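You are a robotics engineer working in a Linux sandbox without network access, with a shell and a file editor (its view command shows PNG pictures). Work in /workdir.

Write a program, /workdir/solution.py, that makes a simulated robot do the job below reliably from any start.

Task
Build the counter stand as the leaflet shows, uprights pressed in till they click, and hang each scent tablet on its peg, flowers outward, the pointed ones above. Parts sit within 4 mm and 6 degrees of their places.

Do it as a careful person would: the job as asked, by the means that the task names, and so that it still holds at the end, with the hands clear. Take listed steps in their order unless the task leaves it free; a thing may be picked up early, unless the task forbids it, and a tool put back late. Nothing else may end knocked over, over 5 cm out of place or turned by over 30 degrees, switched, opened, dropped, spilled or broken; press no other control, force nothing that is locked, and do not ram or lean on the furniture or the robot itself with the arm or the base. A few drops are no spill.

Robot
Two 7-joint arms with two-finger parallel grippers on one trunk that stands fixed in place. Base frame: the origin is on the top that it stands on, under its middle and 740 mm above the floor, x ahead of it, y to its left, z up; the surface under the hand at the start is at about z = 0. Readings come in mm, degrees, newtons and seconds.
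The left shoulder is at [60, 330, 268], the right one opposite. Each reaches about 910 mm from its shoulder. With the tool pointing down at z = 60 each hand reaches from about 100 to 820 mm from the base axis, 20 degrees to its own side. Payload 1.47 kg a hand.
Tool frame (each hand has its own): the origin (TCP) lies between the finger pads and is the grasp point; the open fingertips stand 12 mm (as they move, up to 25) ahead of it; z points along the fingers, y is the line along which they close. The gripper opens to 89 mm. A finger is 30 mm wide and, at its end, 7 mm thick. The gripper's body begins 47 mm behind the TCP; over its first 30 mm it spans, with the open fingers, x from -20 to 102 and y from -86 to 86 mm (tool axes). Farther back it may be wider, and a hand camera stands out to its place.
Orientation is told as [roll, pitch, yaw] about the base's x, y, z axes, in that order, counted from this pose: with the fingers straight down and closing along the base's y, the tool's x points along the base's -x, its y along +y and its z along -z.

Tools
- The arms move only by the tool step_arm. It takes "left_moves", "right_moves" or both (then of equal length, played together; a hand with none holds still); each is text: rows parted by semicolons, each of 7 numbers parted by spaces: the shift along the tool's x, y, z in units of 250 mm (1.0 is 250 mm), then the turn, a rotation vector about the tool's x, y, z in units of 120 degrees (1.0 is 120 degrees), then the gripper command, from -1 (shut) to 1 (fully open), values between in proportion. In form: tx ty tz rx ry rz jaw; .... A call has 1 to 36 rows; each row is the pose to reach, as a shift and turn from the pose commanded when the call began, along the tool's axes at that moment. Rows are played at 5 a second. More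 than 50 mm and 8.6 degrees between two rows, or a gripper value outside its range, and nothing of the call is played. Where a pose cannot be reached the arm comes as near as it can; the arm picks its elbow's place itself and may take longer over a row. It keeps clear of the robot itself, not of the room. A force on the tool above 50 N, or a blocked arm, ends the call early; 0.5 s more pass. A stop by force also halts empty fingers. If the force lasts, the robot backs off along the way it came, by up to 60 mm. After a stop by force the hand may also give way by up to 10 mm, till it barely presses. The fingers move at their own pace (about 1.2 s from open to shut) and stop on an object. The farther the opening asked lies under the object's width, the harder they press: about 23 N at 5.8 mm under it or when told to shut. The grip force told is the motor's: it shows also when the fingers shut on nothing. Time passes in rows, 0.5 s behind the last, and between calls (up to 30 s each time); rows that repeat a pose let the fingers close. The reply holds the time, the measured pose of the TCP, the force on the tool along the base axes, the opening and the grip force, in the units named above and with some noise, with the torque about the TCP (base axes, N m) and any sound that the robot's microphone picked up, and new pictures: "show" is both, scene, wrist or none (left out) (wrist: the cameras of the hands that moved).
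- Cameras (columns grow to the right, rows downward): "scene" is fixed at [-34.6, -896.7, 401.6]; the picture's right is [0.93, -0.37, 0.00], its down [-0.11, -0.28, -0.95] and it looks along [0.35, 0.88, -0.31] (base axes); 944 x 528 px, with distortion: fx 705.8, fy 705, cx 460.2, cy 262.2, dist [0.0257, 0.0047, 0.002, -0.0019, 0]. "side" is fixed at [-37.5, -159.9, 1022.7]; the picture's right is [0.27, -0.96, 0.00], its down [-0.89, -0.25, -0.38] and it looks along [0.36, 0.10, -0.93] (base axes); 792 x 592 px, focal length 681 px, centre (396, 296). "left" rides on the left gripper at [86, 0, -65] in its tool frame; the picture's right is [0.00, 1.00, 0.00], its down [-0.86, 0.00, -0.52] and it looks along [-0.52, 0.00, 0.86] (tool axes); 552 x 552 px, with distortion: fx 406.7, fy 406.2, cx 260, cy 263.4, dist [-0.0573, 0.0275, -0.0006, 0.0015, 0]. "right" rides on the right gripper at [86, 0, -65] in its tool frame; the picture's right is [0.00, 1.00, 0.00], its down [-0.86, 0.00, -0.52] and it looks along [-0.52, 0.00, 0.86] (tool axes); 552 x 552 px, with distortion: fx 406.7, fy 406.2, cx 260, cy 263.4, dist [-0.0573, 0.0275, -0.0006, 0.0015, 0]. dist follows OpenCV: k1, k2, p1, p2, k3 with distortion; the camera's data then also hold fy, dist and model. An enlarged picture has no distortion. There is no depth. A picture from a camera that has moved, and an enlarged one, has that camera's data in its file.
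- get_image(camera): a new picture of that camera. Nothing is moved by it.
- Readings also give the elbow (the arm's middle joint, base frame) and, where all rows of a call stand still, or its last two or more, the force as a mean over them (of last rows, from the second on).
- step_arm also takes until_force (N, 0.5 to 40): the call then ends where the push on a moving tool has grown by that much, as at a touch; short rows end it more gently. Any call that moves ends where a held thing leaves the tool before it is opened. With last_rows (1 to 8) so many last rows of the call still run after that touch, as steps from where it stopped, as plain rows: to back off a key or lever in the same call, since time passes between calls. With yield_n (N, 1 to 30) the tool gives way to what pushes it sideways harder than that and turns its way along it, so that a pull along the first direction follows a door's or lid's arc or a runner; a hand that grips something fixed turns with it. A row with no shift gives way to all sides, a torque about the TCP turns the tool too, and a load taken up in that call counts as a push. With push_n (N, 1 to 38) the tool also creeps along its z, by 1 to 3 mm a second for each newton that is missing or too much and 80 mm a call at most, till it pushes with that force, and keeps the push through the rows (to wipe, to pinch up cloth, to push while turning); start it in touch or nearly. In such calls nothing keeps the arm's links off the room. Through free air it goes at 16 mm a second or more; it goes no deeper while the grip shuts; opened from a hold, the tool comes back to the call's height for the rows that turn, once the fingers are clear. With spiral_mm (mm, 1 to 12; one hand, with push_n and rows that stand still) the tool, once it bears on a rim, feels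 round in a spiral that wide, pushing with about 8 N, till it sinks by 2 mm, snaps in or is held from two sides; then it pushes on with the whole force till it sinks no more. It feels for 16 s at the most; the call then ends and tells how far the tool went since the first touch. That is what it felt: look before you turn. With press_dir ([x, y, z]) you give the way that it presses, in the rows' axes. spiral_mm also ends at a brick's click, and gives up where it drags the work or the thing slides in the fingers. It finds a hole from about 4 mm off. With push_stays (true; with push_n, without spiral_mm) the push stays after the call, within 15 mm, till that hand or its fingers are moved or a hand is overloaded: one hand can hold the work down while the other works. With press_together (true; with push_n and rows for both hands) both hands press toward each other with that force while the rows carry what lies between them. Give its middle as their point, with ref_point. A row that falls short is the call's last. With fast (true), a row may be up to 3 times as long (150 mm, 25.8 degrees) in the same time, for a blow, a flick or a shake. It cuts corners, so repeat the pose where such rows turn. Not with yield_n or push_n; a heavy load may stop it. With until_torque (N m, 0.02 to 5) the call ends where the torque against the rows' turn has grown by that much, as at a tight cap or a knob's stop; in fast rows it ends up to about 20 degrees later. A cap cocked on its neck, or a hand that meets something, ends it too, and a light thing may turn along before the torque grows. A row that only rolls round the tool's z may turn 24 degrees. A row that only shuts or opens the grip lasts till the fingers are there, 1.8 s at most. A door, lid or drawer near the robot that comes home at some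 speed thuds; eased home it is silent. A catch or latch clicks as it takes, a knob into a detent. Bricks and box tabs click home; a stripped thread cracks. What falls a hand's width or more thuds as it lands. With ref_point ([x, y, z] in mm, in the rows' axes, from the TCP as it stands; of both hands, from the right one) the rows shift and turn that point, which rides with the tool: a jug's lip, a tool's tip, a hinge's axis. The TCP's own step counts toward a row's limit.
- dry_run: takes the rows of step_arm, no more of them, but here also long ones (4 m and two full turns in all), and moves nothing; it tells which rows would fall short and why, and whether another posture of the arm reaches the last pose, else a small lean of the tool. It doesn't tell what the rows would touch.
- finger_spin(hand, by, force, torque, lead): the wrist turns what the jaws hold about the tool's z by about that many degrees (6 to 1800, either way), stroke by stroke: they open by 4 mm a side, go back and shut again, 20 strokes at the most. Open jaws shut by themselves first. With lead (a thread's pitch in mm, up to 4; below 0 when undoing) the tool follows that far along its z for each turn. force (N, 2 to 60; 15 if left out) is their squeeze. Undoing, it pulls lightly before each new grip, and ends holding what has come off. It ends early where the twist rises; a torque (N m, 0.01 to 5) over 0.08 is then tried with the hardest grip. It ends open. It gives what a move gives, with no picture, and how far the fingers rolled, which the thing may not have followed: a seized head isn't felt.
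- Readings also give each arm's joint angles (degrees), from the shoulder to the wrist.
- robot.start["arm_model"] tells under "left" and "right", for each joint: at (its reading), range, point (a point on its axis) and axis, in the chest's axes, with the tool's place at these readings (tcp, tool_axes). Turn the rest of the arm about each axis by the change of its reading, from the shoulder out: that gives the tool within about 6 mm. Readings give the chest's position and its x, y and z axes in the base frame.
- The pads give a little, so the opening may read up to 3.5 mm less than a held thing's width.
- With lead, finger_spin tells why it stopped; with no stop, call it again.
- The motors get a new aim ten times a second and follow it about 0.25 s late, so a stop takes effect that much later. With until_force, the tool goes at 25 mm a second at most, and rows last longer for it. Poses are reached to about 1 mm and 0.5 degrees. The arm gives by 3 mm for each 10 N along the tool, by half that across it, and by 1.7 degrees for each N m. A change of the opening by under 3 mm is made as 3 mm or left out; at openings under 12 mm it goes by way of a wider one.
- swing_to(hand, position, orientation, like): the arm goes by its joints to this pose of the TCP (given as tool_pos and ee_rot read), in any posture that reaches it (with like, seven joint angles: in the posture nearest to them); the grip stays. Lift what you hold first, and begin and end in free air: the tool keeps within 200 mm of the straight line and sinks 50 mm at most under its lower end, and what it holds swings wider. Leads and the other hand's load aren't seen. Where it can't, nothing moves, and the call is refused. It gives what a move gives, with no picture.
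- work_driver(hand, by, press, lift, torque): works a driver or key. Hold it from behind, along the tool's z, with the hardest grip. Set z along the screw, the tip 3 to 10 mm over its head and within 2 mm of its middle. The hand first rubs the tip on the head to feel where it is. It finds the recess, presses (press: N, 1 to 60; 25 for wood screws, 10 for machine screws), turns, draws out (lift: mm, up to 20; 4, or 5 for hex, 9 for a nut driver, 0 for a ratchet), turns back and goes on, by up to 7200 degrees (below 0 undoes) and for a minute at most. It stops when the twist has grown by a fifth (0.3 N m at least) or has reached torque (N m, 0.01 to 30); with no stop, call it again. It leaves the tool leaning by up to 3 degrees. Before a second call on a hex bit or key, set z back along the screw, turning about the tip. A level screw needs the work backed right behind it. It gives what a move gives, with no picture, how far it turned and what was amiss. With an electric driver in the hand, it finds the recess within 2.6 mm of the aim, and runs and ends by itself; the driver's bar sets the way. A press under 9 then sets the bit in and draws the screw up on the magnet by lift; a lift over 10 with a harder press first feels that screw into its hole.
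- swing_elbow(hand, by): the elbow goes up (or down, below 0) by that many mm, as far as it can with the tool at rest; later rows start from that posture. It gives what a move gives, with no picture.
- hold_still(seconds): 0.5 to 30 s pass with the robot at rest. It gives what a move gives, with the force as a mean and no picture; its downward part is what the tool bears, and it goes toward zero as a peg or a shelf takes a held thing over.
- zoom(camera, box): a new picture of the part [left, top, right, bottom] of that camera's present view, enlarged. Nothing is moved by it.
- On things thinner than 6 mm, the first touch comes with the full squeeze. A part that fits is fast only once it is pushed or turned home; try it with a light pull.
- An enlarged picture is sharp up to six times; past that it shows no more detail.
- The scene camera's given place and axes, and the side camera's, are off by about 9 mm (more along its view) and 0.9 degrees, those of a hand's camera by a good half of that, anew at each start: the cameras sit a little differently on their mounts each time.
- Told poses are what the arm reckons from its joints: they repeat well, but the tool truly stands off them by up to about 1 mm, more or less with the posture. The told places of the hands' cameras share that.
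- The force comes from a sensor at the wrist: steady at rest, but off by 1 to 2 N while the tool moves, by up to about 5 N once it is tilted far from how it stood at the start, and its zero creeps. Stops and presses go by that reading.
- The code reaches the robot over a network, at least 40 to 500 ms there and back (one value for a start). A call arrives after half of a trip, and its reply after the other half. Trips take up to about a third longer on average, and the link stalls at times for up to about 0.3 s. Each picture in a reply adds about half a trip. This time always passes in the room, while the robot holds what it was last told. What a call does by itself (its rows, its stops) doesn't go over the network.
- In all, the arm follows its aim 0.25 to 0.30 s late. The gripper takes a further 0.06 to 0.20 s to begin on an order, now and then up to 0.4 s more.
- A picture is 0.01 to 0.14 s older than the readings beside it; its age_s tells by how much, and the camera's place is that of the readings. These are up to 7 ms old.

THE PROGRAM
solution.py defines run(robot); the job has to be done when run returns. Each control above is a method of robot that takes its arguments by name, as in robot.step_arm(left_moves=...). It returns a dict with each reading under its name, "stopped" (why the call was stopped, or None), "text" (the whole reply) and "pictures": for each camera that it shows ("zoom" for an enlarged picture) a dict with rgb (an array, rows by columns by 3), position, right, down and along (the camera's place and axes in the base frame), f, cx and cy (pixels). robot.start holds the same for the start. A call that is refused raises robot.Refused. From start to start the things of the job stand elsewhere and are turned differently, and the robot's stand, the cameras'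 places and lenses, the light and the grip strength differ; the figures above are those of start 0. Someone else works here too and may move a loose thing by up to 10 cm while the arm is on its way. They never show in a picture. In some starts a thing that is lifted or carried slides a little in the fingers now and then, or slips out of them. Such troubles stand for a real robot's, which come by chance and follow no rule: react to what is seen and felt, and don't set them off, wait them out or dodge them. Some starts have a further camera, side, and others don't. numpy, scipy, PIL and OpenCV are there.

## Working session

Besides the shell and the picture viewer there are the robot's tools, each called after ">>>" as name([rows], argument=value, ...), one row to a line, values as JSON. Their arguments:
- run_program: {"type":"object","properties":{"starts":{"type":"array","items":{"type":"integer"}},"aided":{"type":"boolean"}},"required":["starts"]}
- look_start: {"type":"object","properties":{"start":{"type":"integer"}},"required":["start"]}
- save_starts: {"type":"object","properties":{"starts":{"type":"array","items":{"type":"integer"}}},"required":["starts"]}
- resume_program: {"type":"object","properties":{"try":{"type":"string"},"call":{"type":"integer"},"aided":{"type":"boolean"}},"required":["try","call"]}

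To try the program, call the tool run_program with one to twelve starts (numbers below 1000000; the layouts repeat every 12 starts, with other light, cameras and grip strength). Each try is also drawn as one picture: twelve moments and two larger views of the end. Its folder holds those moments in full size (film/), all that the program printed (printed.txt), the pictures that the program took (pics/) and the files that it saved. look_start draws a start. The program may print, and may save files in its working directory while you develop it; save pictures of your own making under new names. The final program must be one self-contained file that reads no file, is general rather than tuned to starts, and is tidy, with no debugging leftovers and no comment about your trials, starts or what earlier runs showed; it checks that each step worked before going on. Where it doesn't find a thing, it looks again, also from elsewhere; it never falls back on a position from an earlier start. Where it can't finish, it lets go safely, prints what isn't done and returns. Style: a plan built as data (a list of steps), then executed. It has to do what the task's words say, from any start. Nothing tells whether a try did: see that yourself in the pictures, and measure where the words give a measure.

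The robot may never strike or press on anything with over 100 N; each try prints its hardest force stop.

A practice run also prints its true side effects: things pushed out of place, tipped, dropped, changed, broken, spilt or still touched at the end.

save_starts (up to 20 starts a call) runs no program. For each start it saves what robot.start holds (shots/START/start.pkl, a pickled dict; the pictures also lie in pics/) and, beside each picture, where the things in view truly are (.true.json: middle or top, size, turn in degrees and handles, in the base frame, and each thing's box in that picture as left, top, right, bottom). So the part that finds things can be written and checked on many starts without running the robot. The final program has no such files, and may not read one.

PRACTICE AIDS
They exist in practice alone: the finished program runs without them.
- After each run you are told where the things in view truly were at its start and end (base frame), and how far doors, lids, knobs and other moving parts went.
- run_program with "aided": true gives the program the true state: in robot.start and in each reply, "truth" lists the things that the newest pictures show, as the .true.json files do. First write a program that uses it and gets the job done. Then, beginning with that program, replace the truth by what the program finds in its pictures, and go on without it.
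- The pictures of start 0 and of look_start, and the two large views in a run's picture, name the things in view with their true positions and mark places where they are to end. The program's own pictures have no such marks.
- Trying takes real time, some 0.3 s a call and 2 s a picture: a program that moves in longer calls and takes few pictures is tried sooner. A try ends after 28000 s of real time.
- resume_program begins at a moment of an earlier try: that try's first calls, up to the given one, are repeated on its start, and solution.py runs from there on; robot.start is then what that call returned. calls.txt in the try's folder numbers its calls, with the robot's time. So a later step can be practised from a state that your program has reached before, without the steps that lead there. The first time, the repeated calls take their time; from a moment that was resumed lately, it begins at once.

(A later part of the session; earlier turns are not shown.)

```bash
cd /workdir; ls; ls dev src runs; wc -l src/*.py dev/*.py; cat dev/build.sh
```

```text
__pycache__
dev
pics
runs
shots
solution.py
src
start0
tmp
dev:
build.sh
cal0.py
calls.py
cam0.py
ed.py
hooks.py
kin0.py
lib.py
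meas0.py
meas1.py
meas2.py
mini.py
mont.py
replay.py
survey0.py
t1.py
t10.py
t11.py
t12.py
t13.py
t14.py
t15.py
t16.py
t17.py
t17b.py
t18.py
t19.py
t2.py
t20.py
t21.py
t3.py
t4.py
t5.py
t6.py
t7.py
t8.py
t9.py
times.py

runs:
002_start0
003_start0
004_start0
005_start0
007_start1
007_start2
008_start15
009_start12
009_start13
009_start14
009_start16
009_start17
009_start18
009_start19
009_start20
009_start21
009_start22
009_start23
010_start3
010_start8
011_start100
011_start101
011_start102
011_start103
011_start104
011_start105
011_start106
011_start107
011_start96
011_start97
011_start98
011_start99

src:
01_geometry.py
02_shapes.py
03_vision.py
04_search.py
05_arm.py
06_parts.py
07_scene.py
08_planning.py
09_job.py
   183 src/01_geometry.py
   184 src/02_shapes.py
   360 src/03_vision.py
    91 src/04_search.py
   349 src/05_arm.py
   223 src/06_parts.py
   113 src/07_scene.py
   141 src/08_planning.py
   364 src/09_job.py
    61 dev/cal0.py
    16 dev/calls.py
    29 dev/cam0.py
     5 dev/ed.py
    32 dev/hooks.py
    36 dev/kin0.py
    65 dev/lib.py
    25 dev/meas0.py
    10 dev/meas1.py
    10 dev/meas2.py
    29 dev/mini.py
    13 dev/mont.py
    44 dev/replay.py
    47 dev/survey0.py
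    17 dev/t1.py
    20 dev/t10.py
    12 dev/t11.py
    18 dev/t12.py
    10 dev/t13.py
    22 dev/t14.py
    31 dev/t15.py
    31 dev/t16.py
     9 dev/t17.py
    12 dev/t17b.py
    18 dev/t18.py
    13 dev/t19.py
    25 dev/t2.py
    27 dev/t20.py
    15 dev/t21.py
     5 dev/t3.py
    12 dev/t4.py
    24 dev/t5.py
    15 dev/t6.py
    32 dev/t7.py
    16 dev/t8.py
     9 dev/t9.py
     8 dev/times.py
  2831 total
cd /workdir; cat src/*.py dev/hooks.py > solution.py; python3 -m py_compile solution.py && python3 -m pyflakes solution.py 2>/dev/null | head
```

```bash
cd /workdir; cat src/01_geometry.py src/02_shapes.py
```

```text
"""Builds the counter stand and hangs the scent tablets on it.

Every part has a small edge model that is fitted to the hand cameras' pictures:
where it stands, how it sits in the fingers, and where it has come to rest. Arm
moves are simulated against these models before they are played. The job itself
is the list PLAN at the end of the file. Lengths are in mm, angles in degrees,
and poses are 4 x 4 matrices in the robot's base frame.
"""
import contextlib
import functools
import itertools
from dataclasses import dataclass, field

import cv2
import numpy as np
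from scipy.optimize import least_squares
from scipy.sparse.csgraph import dijkstra
from scipy.spatial.transform import Rotation

X, Y, Z = np.eye(3)
HANDS = ("left", "right")


# ---------------------------------------------------------------- geometry

def move_by(x=0.0, y=0.0, z=0.0):
    pose = np.eye(4)
    pose[:3, 3] = x, y, z
    return pose


def turn(rotvec, about=(0, 0, 0)):
    """A turn by a rotation vector in degrees, about a point."""
    pose = np.eye(4)
    pose[:3, :3] = cv2.Rodrigues(np.radians(np.asarray(rotvec, float)))[0]
    pose[:3, 3] = about - pose[:3, :3] @ about
    return pose


def placed(x, y, z, yaw):
    return move_by(x, y, z) @ turn(yaw * Z)


def shifted(pose, shift):
    """The pose moved along the base axes."""
    return move_by(*shift) @ pose


def frame(origin, x_axis, z_axis):
    z_axis = unit(z_axis)
    y_axis = unit(np.cross(z_axis, x_axis))
    pose = move_by(*origin)
    pose[:3, :3] = np.column_stack([np.cross(y_axis, z_axis), y_axis, z_axis])
    return pose


def inv(pose):
    out = np.eye(4)
    out[:3, :3] = pose[:3, :3].T
    out[:3, 3] = -pose[:3, :3].T @ pose[:3, 3]
    return out


def carry(pose, points):
    return np.asarray(points, float) @ pose[:3, :3].T + pose[:3, 3]


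def unit(v):
    v = np.asarray(v, float)
    return v / np.maximum(np.linalg.norm(v, axis=-1, keepdims=True), 1e-9)


def norm(v):
    return float(np.linalg.norm(v))


def rotvec_of(pose):
    return Rotation.from_matrix(pose[:3, :3]).as_rotvec(degrees=True)


def yaw_of(pose):
    return float(np.degrees(np.arctan2(pose[1, 0], pose[0, 0])))


def angle_between(a, b):
    return float(np.degrees(np.arccos(np.clip(unit(a) @ unit(b), -1, 1))))


def ramp(value, low, high):
    """0 at low, 1 at high, linear between them."""
    return np.clip((value - low) / (high - low), 0, 1)


FINGERS_DOWN = np.diag([-1.0, 1.0, -1.0])


def tool_pose(position, angles):
    pose = move_by(*position)
    pose[:3, :3] = Rotation.from_euler("xyz", angles, degrees=True).as_matrix() @ FINGERS_DOWN
    return pose


def tool_angles(pose):
    return Rotation.from_matrix(pose[:3, :3] @ FINGERS_DOWN).as_euler("xyz", degrees=True)


class Solids:
    """A set of rounded boxes: for each its pose, its core's half sizes and the rounding."""

    def __init__(self, poses=(), halves=(), radii=()):
        self.poses = np.reshape(poses, (-1, 4, 4)).astype(float)
        self.halves = np.reshape(halves, (-1, 3)).astype(float)
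        self.radii = np.reshape(radii, -1).astype(float)

    @staticmethod
    def box(low, high, radius=0.0):
        low, high = np.minimum(low, high), np.maximum(low, high)
        return Solids(move_by(*(low + high) / 2), np.maximum((high - low) / 2 - radius, 0), radius)

    @staticmethod
    def rod(a, b, radius):
        a, b = np.asarray(a, float), np.asarray(b, float)
        side = X if abs(unit(b - a)[0]) < 0.9 else Y
        return Solids(frame((a + b) / 2, side, b - a), (0, 0, norm(b - a) / 2), radius)

    @staticmethod
    def join(sets):
        sets = [Solids(), *sets]
        return Solids(*(np.concatenate([getattr(s, k) for s in sets])
                        for k in ("poses", "halves", "radii")))

    def at(self, pose):
        return Solids(pose @ self.poses, self.halves, self.radii)

    def grown(self, by):
        return Solids(self.poses, self.halves, self.radii + by)

    def local(self, points):
        """The points in each box's own axes: boxes x points x 3."""
        return (points[None] - self.poses[:, None, :3, 3]) @ self.poses[:, :3, :3]

    def gap(self, balls):
        """The least distance from any of the balls (x, y, z, radius) to any of the boxes."""
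        if not len(self.radii) or not len(balls):
            return np.inf
        low, high = balls[:, :3].min(0), balls[:, :3].max(0)
        extent = (np.abs(self.poses[:, :3, :3]) @ self.halves[..., None])[..., 0]
        apart = np.abs(self.poses[:, :3, 3] - (low + high) / 2) - extent - (high - low) / 2
        near = np.linalg.norm(np.maximum(apart, 0), axis=1) - self.radii < balls[:, 3].max() + 40
        if not near.any():
            return 40.0
        some = Solids(self.poses[near], self.halves[near], self.radii[near])
        out = np.maximum(np.abs(some.local(balls[:, :3])) - some.halves[:, None], 0)
        distance = np.sqrt(np.einsum("bpk,bpk->bp", out, out))
        return min(float((distance - some.radii[:, None] - balls[:, 3]).min()), 40.0)

    def hides(self, points, eye, rounding=1.0, margin=0.0):
        """Which points lie behind a box as seen from the eye."""
        if not len(self.radii) or not len(points):
            return np.zeros(len(points), bool)
        half = np.maximum(self.halves + rounding * self.radii[:, None] + margin, 0)[:, None]
        start = self.local(points)
        way = self.local(eye[None]) - start
        way = np.where(np.abs(way) < 1e-9, 1e-9, way)
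        a, b = (-half - start) / way, (half - start) / way
        enter, leave = np.minimum(a, b).max(-1), np.maximum(a, b).min(-1)
        return ((enter < leave) & (leave > 0) & (enter < 1)).any(0)

    def balls(self, largest=20.0):
        """Balls that fill the boxes."""
        out = []
        for pose, half, radius in zip(self.poses, self.halves, self.radii):
            size = half + radius
            r = max(min(size.min(), largest), radius)
            axes = [np.linspace(r - s, s - r, int(np.ceil(2 * (s - r) / max(1.3 * r, 7))) + 1)
                    if s > r + 0.3 else [0.0] for s in size]
            centres = carry(pose, list(itertools.product(*axes)))
            out.append(np.column_stack([centres, np.full(len(centres), r)]))
        return np.vstack(out)


def carry_balls(pose, balls):
    return np.column_stack([carry(pose, balls[:, :3]), balls[:, 3]])


# ---------------------------------------------------------------- what the parts look like

BASE_TOP = 24.0
SOCKET_X = 138.0                          # the uprights stand this far from the middle
ROW_Y = {"lower": -12.0, "upper": 42.0}   # the rails' lines on the base
RAIL_Z = {"lower": 102.0, "upper": 186.0}  # the uprights' shoulders, which carry the rails
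RAIL_WIDTH, RAIL_HEIGHT = 18.0, 22.0
PEG_XS = (-92.25, -30.75, 30.75, 92.25)
PEG_Z, PEG_TIP = 8.5, 35.0                # above the rail's foot, ahead of its middle
FOOT_TENON, TOP_TENON = 16.0, 20.0
TABLET_WIDTH, TABLET_HEIGHT, EYELET_Z = 42.0, 62.0, 49.0
HANG_AHEAD, HANG_DROP = 18.0, 3.0         # a hanging tablet's eyelet: ahead of the rail, under the peg
SIGN_HEIGHT, SLOT_DEPTH = 50.0, 12.0
SAMPLE_STEP = 1.5


def circle(radius, x=0.0, y=0.0, start=0.0, end=360.0, count=24):
    a = np.radians(np.linspace(start, end, count, endpoint=end - start < 360))
    return np.column_stack([x + radius * np.cos(a), y + radius * np.sin(a)])


def oblong(length, width, corner=0.0):
    signs = ((1, 1), (-1, 1), (-1, -1), (1, -1))
    return np.vstack([circle(corner, sx * (length / 2 - corner), sy * (width / 2 - corner),
                             90 * k, 90 * k + 90, 4 if corner else 1)
                      for k, (sx, sy) in enumerate(signs)])


class Shape:
    """Points on a part's edges, each with its tangent and the normals of the two faces there."""
    SHARP, SMOOTH, MARK = range(3)

    def __init__(self, solids, colour, centre):
        self.solids, self.colour, self.centre = Solids.join(solids), colour, np.array(centre, float)
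        self.vectors = np.zeros((0, 4, 3))
        self.kinds = np.zeros(0, int)
        self.tinted = np.zeros(0, bool)

    def balls(self):
        return self.solids.balls()

    def line(self, pose, a, b, first, second, kind, tinted=True):
        a, b = np.asarray(a, float), np.asarray(b, float)
        count = max(1, round(norm(b - a) / SAMPLE_STEP))
        rows = np.empty((count, 4, 3))
        rows[:, 0] = carry(pose, a + np.outer((np.arange(count) + 0.5) / count, b - a))
        rows[:, 1:] = unit([b - a, first, second]) @ pose[:3, :3].T
        self.vectors = np.concatenate([self.vectors, rows])
        self.kinds = np.append(self.kinds, np.full(count, kind))
        self.tinted = np.append(self.tinted, np.full(count, tinted))

    def prism(self, outline, low, high, pose=np.eye(4), top_only=False):
        after = np.roll(outline, -1, 0)
        sides = unit(np.cross(np.c_[after - outline, np.zeros(len(outline))], Z))
        for a, b, side, before in zip(outline, after, sides, np.roll(sides, 1, 0)):
            self.line(pose, (*a, high), (*b, high), Z, side, self.SHARP)
            if not top_only:
                self.line(pose, (*a, low), (*b, low), -Z, side, self.SHARP)
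                kind = self.SHARP if angle_between(side, before) > 32 else self.SMOOTH
                self.line(pose, (*a, low), (*a, high), before, side, kind)
        return self

    def opening(self, outline, z, pose=np.eye(4)):
        """The rim of a hole or mark in a face that looks along the pose's z."""
        for a, b in zip(outline, np.roll(outline, -1, 0)):
            self.line(pose, (*a, z), (*b, z), Z, np.cross(Z, (*(b - a), 0)), self.MARK)
        return self

    def lathe(self, profile, pose=np.eye(4), tinted=True, facets=24):
        """A turned part; the profile lists radius and height from the foot up."""
        def out(k, normal):
            a = 2 * np.pi * k / facets
            return np.array([normal[0] * np.cos(a), normal[0] * np.sin(a), normal[1]])
        profile = np.array(profile, float)
        normals = [unit((b[1] - a[1], a[0] - b[0])) for a, b in zip(profile, profile[1:])]
        for k, (i, normal) in itertools.product(range(facets), enumerate(normals)):
            if normal[0] > 0.1:
                self.line(pose, out(k, profile[i]), out(k, profile[i + 1]),
                          out(k - 0.5, normal), out(k + 0.5, normal), self.SMOOTH, tinted)
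            below = normals[i - 1]
            if i and below[0] * normal[1] - below[1] * normal[0] > 0:
                kind = self.SHARP if below @ normal < 0.5 else self.SMOOTH
                self.line(pose, out(k, profile[i]), out(k + 1, profile[i]),
                          out(k + 0.5, below), out(k + 0.5, normal), kind, tinted)
        return self


FACING_FRONT = turn(90 * X)   # an outline's y becomes z, and its face looks along -y


def slab_shape(length, width, height, corner, colour, top_only=False):
    solid = Solids.box((-length / 2, -width / 2, 0), (length / 2, width / 2, height))
    shape = Shape([solid], colour, (0, 0, height / 2))
    return shape.prism(oblong(length, width, corner), 0, height, top_only=top_only)


def base_shape():
    shape = slab_shape(310, 120, BASE_TOP, 5, "white", top_only=True)
    for x, y in itertools.product((-SOCKET_X, SOCKET_X), ROW_Y.values()):
        shape.opening(circle(5.6, x, y), BASE_TOP)
    return shape


@functools.cache
def upright_shape(length):
    neck = length - TOP_TENON
    solids = [Solids.rod((0, 0, 5), (0, 0, 20), 5), Solids.rod((0, 0, 22), (0, 0, neck - 6), 8),
              Solids.rod((0, 0, neck - 4), (0, 0, length - 4), 4)]
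    return Shape(solids, "brown", (0, 0, length / 2)).lathe(
        [(0, 0), (3.5, 0), (5, 2), (5, FOOT_TENON), (8, FOOT_TENON), (8, neck), (4, neck),
         (4, length - 4), (2, length), (0, length)])


@functools.cache
def rail_shape(slotted):
    shape = slab_shape(300, RAIL_WIDTH, RAIL_HEIGHT, 2, "brown" if slotted else "wood")
    for x in (-SOCKET_X, SOCKET_X):
        shape.opening(circle(4.5, x), RAIL_HEIGHT).opening(circle(4.5, x), 0, turn(180 * X))
    for x in PEG_XS:
        shape.lathe([(2.25, 9), (2.25, 30), (3.2, 32), (1.2, PEG_TIP), (0, PEG_TIP)],
                    move_by(x, 0, PEG_Z) @ FACING_FRONT, tinted=False, facets=16)
        peg = Solids.rod((x, -9, PEG_Z), (x, 3 - PEG_TIP, PEG_Z), 3)
        shape.solids = Solids.join([shape.solids, peg])
    return shape.opening(oblong(121, 7), RAIL_HEIGHT) if slotted else shape


@functools.cache
def tablet_shape(pointed, colour):
    top = ([(21, 39), (3, 62), (-3, 62), (-21, 39)] if pointed
           else circle(21, 0, 41, 0, 180, 13))
    shoulder = 10 if pointed else 16
    solids = [Solids.box((-21, -5, 0), (21, 5, 41 if pointed else 47)),
              Solids.box((-shoulder, -5, 39), (shoulder, 5, 53 if pointed else 55)),
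              Solids.box((-5, -5, 50), (5, 5, 61))]
    shape = Shape(solids, colour, (0, 0, TABLET_HEIGHT / 2))
    shape.prism(np.vstack([[(-21, 0), (21, 0)], top]), -5, 5, FACING_FRONT)
    shape.opening(circle(7.5, 0, EYELET_Z), 5.2, FACING_FRONT)
    shape.opening(circle(5.5, 0, EYELET_Z), 5.2, FACING_FRONT)
    return shape.opening(circle(5.5, 0, EYELET_Z), 5, turn(180 * Z) @ FACING_FRONT)


def sign_shape():
    return slab_shape(120, 6, SIGN_HEIGHT, 0, "forest")


def leaflet_shape():
    lean = move_by(0, 0, 4) @ turn(-30 * X)
    board = Solids.box((-210, 0, 0), (210, 30, 300)).at(lean)
    shape = Shape([board], "white", carry(lean, 150 * Z))
    return shape.prism(oblong(420, 300) + (0, 150), -2, 0, lean @ FACING_FRONT, top_only=True)


# ---------------------------------------------------------------- the hand

CAMERA_MOUNT = frame((86, 0, -65), Y, (-0.5175, 0, 0.8557))
FULL_OPENING = 88.7


def fingertip(width):
    """How far the fingertips stand ahead of the TCP at this opening."""
    return np.sqrt(55 ** 2 - (width / 2 - 9) ** 2) - 29.7


def finger_solids(width):
    tip, solids = fingertip(width), []
    for side in (-1, 1):
        y = side * width / 2
        knuckle, elbow = (0, y + side * 10, tip - 43), (0, y + side * 43, tip - 69 - width / 9)
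        solids += [Solids.box((-15.5, y, tip - 14), (15.5, y + side * 7, tip)),
                   Solids.box((-15.5, y, tip - 42), (15.5, y + side * 13.5, tip - 11)),
                   Solids.rod(knuckle + 7 * X, knuckle - 7 * X, 7.5),
                   Solids.rod(knuckle, elbow, 8), Solids.rod(elbow, (0, side * 48, -72 - width / 6), 8)]
        solids += [Solids.rod(knuckle + x * X, (x, side * 20, -60), 7) for x in (-7, 7)]
    return Solids.join(solids)


HAND_BODY = Solids.join([
    Solids.box((-23, -53, -75), (29, 53, -47), 9), Solids.box((-30, -53, -115), (33, 53, -62), 16),
    Solids.box((-36, -50, -155), (36, 50, -100), 24), Solids.rod((0, 0, -150), (0, 0, -255), 39),
    Solids.box((-59, -22, -120), (-33, 22, -81), 7),
    Solids.rod((40, 0, -120), (85, 0, -93), 7), Solids.box((74, -15, -100), (112, 15, -64), 10)])
```

```bash
cd /workdir; cat src/05_arm.py
```

```text
# ---------------------------------------------------------------- the arms

SHOULDER, UPPER_ARM, ELBOW, WRIST, FLANGE = 1, 2, 3, 5, 6   # joints whose points are used
SWIVELS = (0, -18, 18, -36, 36, -54, 54)
LIMIT_MARGIN = np.array([6, 8, 8, 5, 8, 12, 5])
CLEARANCE = 25.0                  # what a swinging arm keeps from everything
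HAND_BALLS = HAND_BODY.balls(26) + (0, 0, 0, 2.0)


class Arm:
    """One arm: its kinematics, what it last read, and what it was last told."""

    def __init__(self, name, start):
        model, axes = start["arm_model"][name], start["chest axes"]
        chest = frame(start["chest position"], axes[0], axes[2])
        self.name, self.lens = name, Lens()
        self.rest = np.array(model["at"], float)
        self.low, self.high = np.array(model["range"], float).T
        self.points = carry(chest, model["point"])
        self.axes = unit(model["axis"]) @ chest[:3, :3].T
        self.rest_tool = chest @ frame(model["tcp"], model["tool_axes"][0], model["tool_axes"][2])
        self.cross = np.cross(np.eye(3), self.axes[:, None])
        self.shoulder = self.points[SHOULDER]
        foot = self.shoulder * (1, 1, 0)
        self.column = Solids.join([Solids.rod(foot, foot + 190 * Z, 50),
                                   Solids.box(foot - (85, 58, 0), foot + (60, 58, 14)),
                                   Solids.rod(self.shoulder - 40 * Z, self.shoulder, 72)])
        self.read(start)
        self.aim, self.opening = self.tool, FULL_OPENING
        self.held = self.grip = self.pinch = None   # the part in the fingers, its pose there, its width
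        self.way_out = []                           # the poses that lead back into free air
        self.parked, self.resting = self.joints, False   # its posture out of the way; whether it's in it

    def read(self, reply):
        def reading(key):
            return np.array(reply[f"{self.name}_{key}"], float)
        self.tool = tool_pose(reading("tool_pos"), reading("ee_rot"))
        self.joints, self.force = reading("joint angles"), reading("contact_force")
        self.width = float(reading("grip_width"))

    def chain(self, joints):
        """For rows of joint angles: the tool's poses, and the joints' points and axes."""
        a = np.radians(np.atleast_2d(joints) - self.rest)[..., None, None]
        turns = np.eye(3) + np.sin(a) * self.cross + (1 - np.cos(a)) * (self.cross @ self.cross)
        links = np.tile(np.eye(4), (len(a), 7, 1, 1))
        links[..., :3, :3] = turns
        links[..., :3, 3] = self.points - (turns @ self.points[..., None])[..., 0]
        for k in range(1, 7):
            links[:, k] = links[:, k - 1] @ links[:, k]
        points = (links[..., :3, :3] @ self.points[..., None])[..., 0] + links[..., :3, 3]
        axes = (links[..., :3, :3] @ self.axes[..., None])[..., 0]
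        return links[:, 6] @ self.rest_tool, points, axes

    def solve(self, joints, pose, swivels=None, rounds=8):
        """Least joint steps to the pose, as the arm takes them, and which rows get there."""
        for _ in range(rounds):
            tools, points, axes = self.chain(joints)
            turns = Rotation.from_matrix(pose[:3, :3] @ tools[:, :3, :3].transpose(0, 2, 1))
            error = np.hstack([(pose[:3, 3] - tools[:, :3, 3]) / 500, turns.as_rotvec()])
            reached = np.abs(error).max(1) < 5e-4
            slopes = np.dstack([np.cross(axes, tools[:, None, :3, 3] - points) / 500, axes])
            if swivels is not None:
                reach = unit(points[:, WRIST] - self.shoulder)
                level = unit(np.cross(Z, reach))
                a = np.radians(swivels)[:, None]
                across = np.cos(a) * level + np.sin(a) * np.cross(reach, level)
                elbow = np.cross(axes, points[:, ELBOW, None] - points) * (np.arange(7) < 3)[:, None]
                slopes = np.dstack([slopes, np.einsum("njk,nk->nj", elbow, across) / 500])
                error = np.c_[error, np.einsum("nk,nk->n", self.shoulder - points[:, ELBOW], across) / 500]
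            elif reached.all():
                break
            normal = slopes.transpose(0, 2, 1) @ slopes + 1e-4 * np.eye(error.shape[1])
            step = np.degrees(slopes @ np.linalg.solve(normal, error[..., None]))[..., 0]
            joints = joints + step / np.maximum(np.abs(step).max(1, keepdims=True) / 25, 1)
        return joints, reached

    def postures(self, pose):
        """Elbow-up postures for the pose, with the elbow swung aside by various angles."""
        offset = pose[:3, 3] - self.shoulder
        if norm(offset - 245 * pose[:3, 2]) > 715:
            return np.zeros((0, 7))
        radius = norm(offset[:2])
        seeds = np.array([(np.degrees(np.arctan2(offset[1], offset[0])) * self.axes[0, 2],
                           np.interp(radius, (250, 700), (-40, 40)), 0,
                           np.interp(radius, (250, 700), (150, 60)), 0, 70, roll)
                          for roll in range(-180, 180, 30)])
        best = (self.chain(seeds)[0][:, :3, :3] * pose[:3, :3]).sum((1, 2)).argmax()
        joints, _ = self.solve(seeds[[best] * len(SWIVELS)], pose, SWIVELS, 11)
        joints, reached = self.solve(joints, pose)
        joints[:, ::2] = (joints[:, ::2] + 180) % 360 - 180
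        return joints[reached & (self.leeway(joints) > 0)]

    def strain(self, path):
        """How unhandy a joint path is: twisted, near a limit, or far from the present posture."""
        path = np.atleast_2d(path)
        return (0.05 * np.abs(path[:, [2, 4]]).max(0).sum() + 0.01 * np.abs(path[0] - self.joints).max()
                - 0.3 * min(self.leeway(path).min(), 12))

    def leeway(self, joints):
        """Degrees to spare before a joint nears its limit, or the arm its full stretch."""
        spare = (np.minimum(joints - self.low, self.high - joints) - LIMIT_MARGIN).min(-1)
        return np.minimum(spare, joints[..., 3] - 20)

    def follow(self, joints, poses):
        """The joint paths through the poses, from those of the postures that can follow them."""
        paths = joints[:, None]
        for pose in poses:
            if len(paths):
                joints, reached = self.solve(paths[:, -1], pose)
                good = reached & (self.leeway(joints) > 0) & (np.abs(joints - paths[:, -1]).max(1) < 20)
                paths = np.concatenate([paths, joints[:, None]], 1)[good]
        return list(paths[:, 1:])

    def links(self, joints):
        """The tool's poses, and the arm's links as rods: two ends and a radius each."""
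        tools, p, axes = self.chain(joints)
        forearm = p[:, WRIST] + axes[:, 4] * ((p[:, ELBOW] - p[:, WRIST]) * axes[:, 4]).sum(1)[:, None]
        return tools, [(p[:, SHOULDER], p[:, UPPER_ARM], 62), (p[:, ELBOW], forearm, 74),
                       (forearm, p[:, WRIST], 58),
                       (p[:, WRIST] - 25 * axes[:, 5], p[:, WRIST] + 25 * axes[:, 5], 54)]

    def hand(self, opening, load=None):
        """Balls, in the tool's axes, that fill the hand and a load given as (shape, grip)."""
        balls = [HAND_BALLS, finger_balls(round(opening))]
        return np.vstack(balls + ([carry_balls(load[1], load[0].balls)] if load else []))

    @property
    def load(self):
        return (self.held.shape, self.grip) if self.held else None

    def holds(self):
        return self.held is not None and abs(self.width - self.pinch) < 3.5

    def solids(self, joints):
        """The room that the other arm has to leave to this one."""
        tools, rods = self.links(joints)
        hand = Solids.join([HAND_BODY, finger_solids(self.width)]).at(tools[0])
        links = [Solids.rod(a[0], b[0], radius) for a, b, radius in rods]
        return Solids.join([self.column, Solids.join([hand, *links]).grown(25)])

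    def gaps(self, path, room, hand=None):
        """The clearance at each posture of a path: of the links, and of the hand's balls if given."""
        tools, rods = self.links(path)
        balls = np.concatenate([np.dstack([a[:, None] + np.linspace(0, 1, 7)[:, None] * (b - a)[:, None],
                                           np.full((len(a), 7), radius)]) for a, b, radius in rods], 1)
        for k, tool in enumerate(tools):
            gap = room.gap(balls[k])
            if hand is not None:
                at = carry_balls(tool, hand)
                upper = Solids.rod(rods[0][0][k], rods[0][1][k], 55)
                gap = min(gap, room.gap(at), Solids.join([self.column, upper]).gap(at))
            yield gap


@functools.cache
def finger_balls(opening):
    return finger_solids(opening).balls()


def between(start, end, step=20.0, angle=6.0):
    """Poses at even steps along the straight way from start to end, without the start."""
    shift, rotvec = end[:3, 3] - start[:3, 3], rotvec_of(end @ inv(start))
    count = int(max(np.ceil(norm(shift) / step), np.ceil(norm(rotvec) / angle), 1))
    return [move_by(*shift * t) @ turn(rotvec * t, start[:3, 3]) @ start
            for t in np.arange(1, count + 1) / count]


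def through(poses, step=20.0, angle=6.0):
    return [poses[0]] + [p for a, b in zip(poses, poses[1:]) for p in between(a, b, step, angle)]


def hand_gap(hand, poses, room):
    """The least clearance of the hand's balls along the poses."""
    least = np.inf
    for pose in through(poses, 7.0, 3.0)[::-1]:
        least = min(least, room.gap(carry_balls(pose, hand)))
        if least < 0:
            break
    return least


def line_up(arm, poses, room):
    """The best joint path for straight moves through the poses, or None."""
    way = through(poses)
    for path in sorted(arm.follow(arm.postures(way[0]), way), key=arm.strain):
        if all(gap > 6 for gap in arm.gaps(path, room)) and min(arm.gaps(path[::3], Solids(), HAND_BALLS)) > 8:
            return path
    return None


def swing_is_clear(arm, start, end, room, hand, wanted):
    """Whether the even joint move between two postures keeps the wanted clearance."""
    count = int(np.abs((end - start) * (1, 1, 0.8, 0.8, 0.5, 0.5, 0.3)).sum() / 3) + 3
    path = np.linspace(start, end, count)
    tools = arm.chain(path)[0]
    order = np.argsort(np.arange(count) * 0.618 % 1)
    return all(gap >= wanted(tools[k]) for k, gap in zip(order, arm.gaps(path[order], room, hand)))


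def shortest_chain(nodes, is_clear):
    """The shortest chain of clear legs from the first node to the second, or None."""
    cost = np.linalg.norm((nodes[:, None] - nodes) * (1, 1, 1, 1, 0.6, 0.6, 0.4), axis=-1) + 25
    clear = set()
    for _ in range(400):
        before = dijkstra(cost, indices=0, return_predecessors=True)[1]
        if before[1] < 0:
            break
        stops = [1]
        while stops[0]:
            stops.insert(0, before[stops[0]])
        for leg in (leg for leg in zip(stops, stops[1:]) if leg not in clear):
            if not is_clear(*nodes[list(leg)]):
                cost[leg] = cost[leg[::-1]] = 0
                break
            clear.add(leg)
        else:
            return list(nodes[stops[1:]])
    return None


def route(arm, goal, room, random):
    """Postures to swing through to the goal, by the shortest clear way that is found, or None."""
    nodes, hand = [arm.joints, goal], arm.hand(arm.width, arm.load)
    ends = list(zip(nodes, arm.chain(nodes)[0], arm.gaps(nodes, room, hand)))

    def wanted(tool):
        return min(CLEARANCE, *(gap - 2 + 0.12 * norm(tool[:3, 3] - end[:3, 3]) for _, end, gap in ends))

    def is_clear(start, end):
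        return swing_is_clear(arm, start, end, room, hand, wanted)
    for (joints, tool, _), lift in itertools.product(ends, (50, 110, 190, 280)):
        nodes += [path[-1] for path in arm.follow(joints[None], between(tool, shifted(tool, lift * Z), 25))]
    for _ in range(5):
        stops = shortest_chain(np.array(nodes), is_clear)
        if stops:
            return stops
        for _ in range(20):
            a, b = (nodes[k] for k in random.integers(len(nodes), size=2))
            node = a + (b - a) * random.random() + random.normal(size=7) * (14, 12, 6, 12, 6, 10, 25)
            if arm.leeway(node) > 0 and next(arm.gaps(node, room, hand)) >= CLEARANCE:
                nodes.append(node)
    return None


def short_legs(arm, start, end):
    """Splits a joint move till the tool stays near the straight line of each piece."""
    places = arm.chain(np.linspace(start, end, 9))[0][:, :3, 3]
    bulge = np.linalg.norm(places - np.linspace(places[0], places[-1], 9), axis=1).max()
    if bulge < 90 and places[:, 2].min() > places[[0, -1], 2].min() - 25:
        return [end]
    middle = (start + end) / 2
    return short_legs(arm, start, middle) + short_legs(arm, middle, end)


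class Setback(Exception):
    """Something didn't go as planned; the step is taken up again from what is then seen."""


class NoWay(Setback):
    """The arm can't get there from where it is."""


class Rig:
    """The robot's controls, in terms of poses."""

    def __init__(self, robot):
        self.robot = robot
        self.arms = [Arm(name, robot.start) for name in HANDS]
        self.heard, self.random = "", np.random.default_rng(0)

    def other(self, arm):
        return next(other for other in self.arms if other is not arm)

    def note(self, reply):
        for arm in self.arms:
            arm.read(reply)
        return reply

    def play(self, arm, poses, **options):
        """One call of step_arm through these poses."""
        rows = []
        for pose in poses:
            change = inv(arm.aim) @ pose
            values = [*change[:3, 3] / 250, *rotvec_of(change) / 120, 2 * arm.opening / FULL_OPENING - 1]
            rows.append(" ".join(f"{value:.5f}" for value in values))
        try:
            reply = self.note(self.robot.step_arm(**{arm.name + "_moves": ";".join(rows)}, **options))
        except self.robot.Refused as refusal:
            raise Setback(f"a move was refused: {refusal}") from refusal
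        self.heard += str(reply.get("heard") or "")
        way = through([arm.aim, *poses], 0.5) if reply["stopped"] else poses[-1:]
        arm.aim = min(way, key=lambda pose: norm(pose[:3, 3] - arm.tool[:3, 3]))
        if {"push_n", "yield_n"} & set(options) or norm(arm.aim[:3, 3] - arm.tool[:3, 3]) > 4 + norm(arm.force) / 2:
            arm.aim = arm.tool
        return reply

    def glide(self, arm, *poses, step=25.0, **options):
        """Straight moves through the poses; tells whether the tool got to the last one."""
        way = through([arm.aim, *poses], step, 6.0)[1:]
        for first in range(0, len(way), 36):
            if self.play(arm, way[first:first + 36], **options)["stopped"]:
                return False
        return True

    def move(self, arm, *poses):
        """Straight moves through free air."""
        if not self.glide(arm, *poses):
            raise Setback("the hand was stopped on its way")

    def ease(self, arm, *poses, force=8.0):
        """Slow straight moves close to things, which end at the first touch."""
        if not self.glide(arm, *poses, step=5.0, until_force=force):
            raise Setback("the hand met something on its way")

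    def set_fingers(self, arm, opening):
        arm.opening = min(opening, FULL_OPENING)
        self.play(arm, [arm.aim] * 2)

    def look(self, arm):
        picture = self.play(arm, [arm.aim], show="wrist")["pictures"][arm.name]
        return View(picture, arm.lens, arm.width)

    def swing(self, arm, joints, pose=None, splits=3):
        """An even joint move; one that is refused is made in halves."""
        pose = arm.chain(joints)[0][0] if pose is None else pose
        try:
            reply = self.note(self.robot.swing_to(
                hand=arm.name, position=pose[:3, 3].tolist(), orientation=tool_angles(pose).tolist(),
                like=joints.tolist()))
        except self.robot.Refused as refusal:
            if not splits:
                raise Setback(f"a swing was refused: {refusal}") from refusal
            self.swing(arm, (arm.joints + joints) / 2, None, splits - 1)
            return self.swing(arm, joints, pose, splits - 1)
        arm.aim = arm.tool if reply["stopped"] else pose
        if reply["stopped"]:
            raise Setback(f"a swing was stopped: {reply['stopped']}")

    def travel(self, arm, joints, pose, room):
        """Takes the arm through free air to a posture, with the tool at the pose."""
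        stops = route(arm, joints, room, self.random)
        if stops is None:
            raise NoWay("no clear way was found for the arm")
        legs = [leg for a, b in zip([arm.joints] + stops, stops) for leg in short_legs(arm, a, b)]
        for leg in legs[:-1]:
            self.swing(arm, leg)
        self.swing(arm, joints, pose)
```

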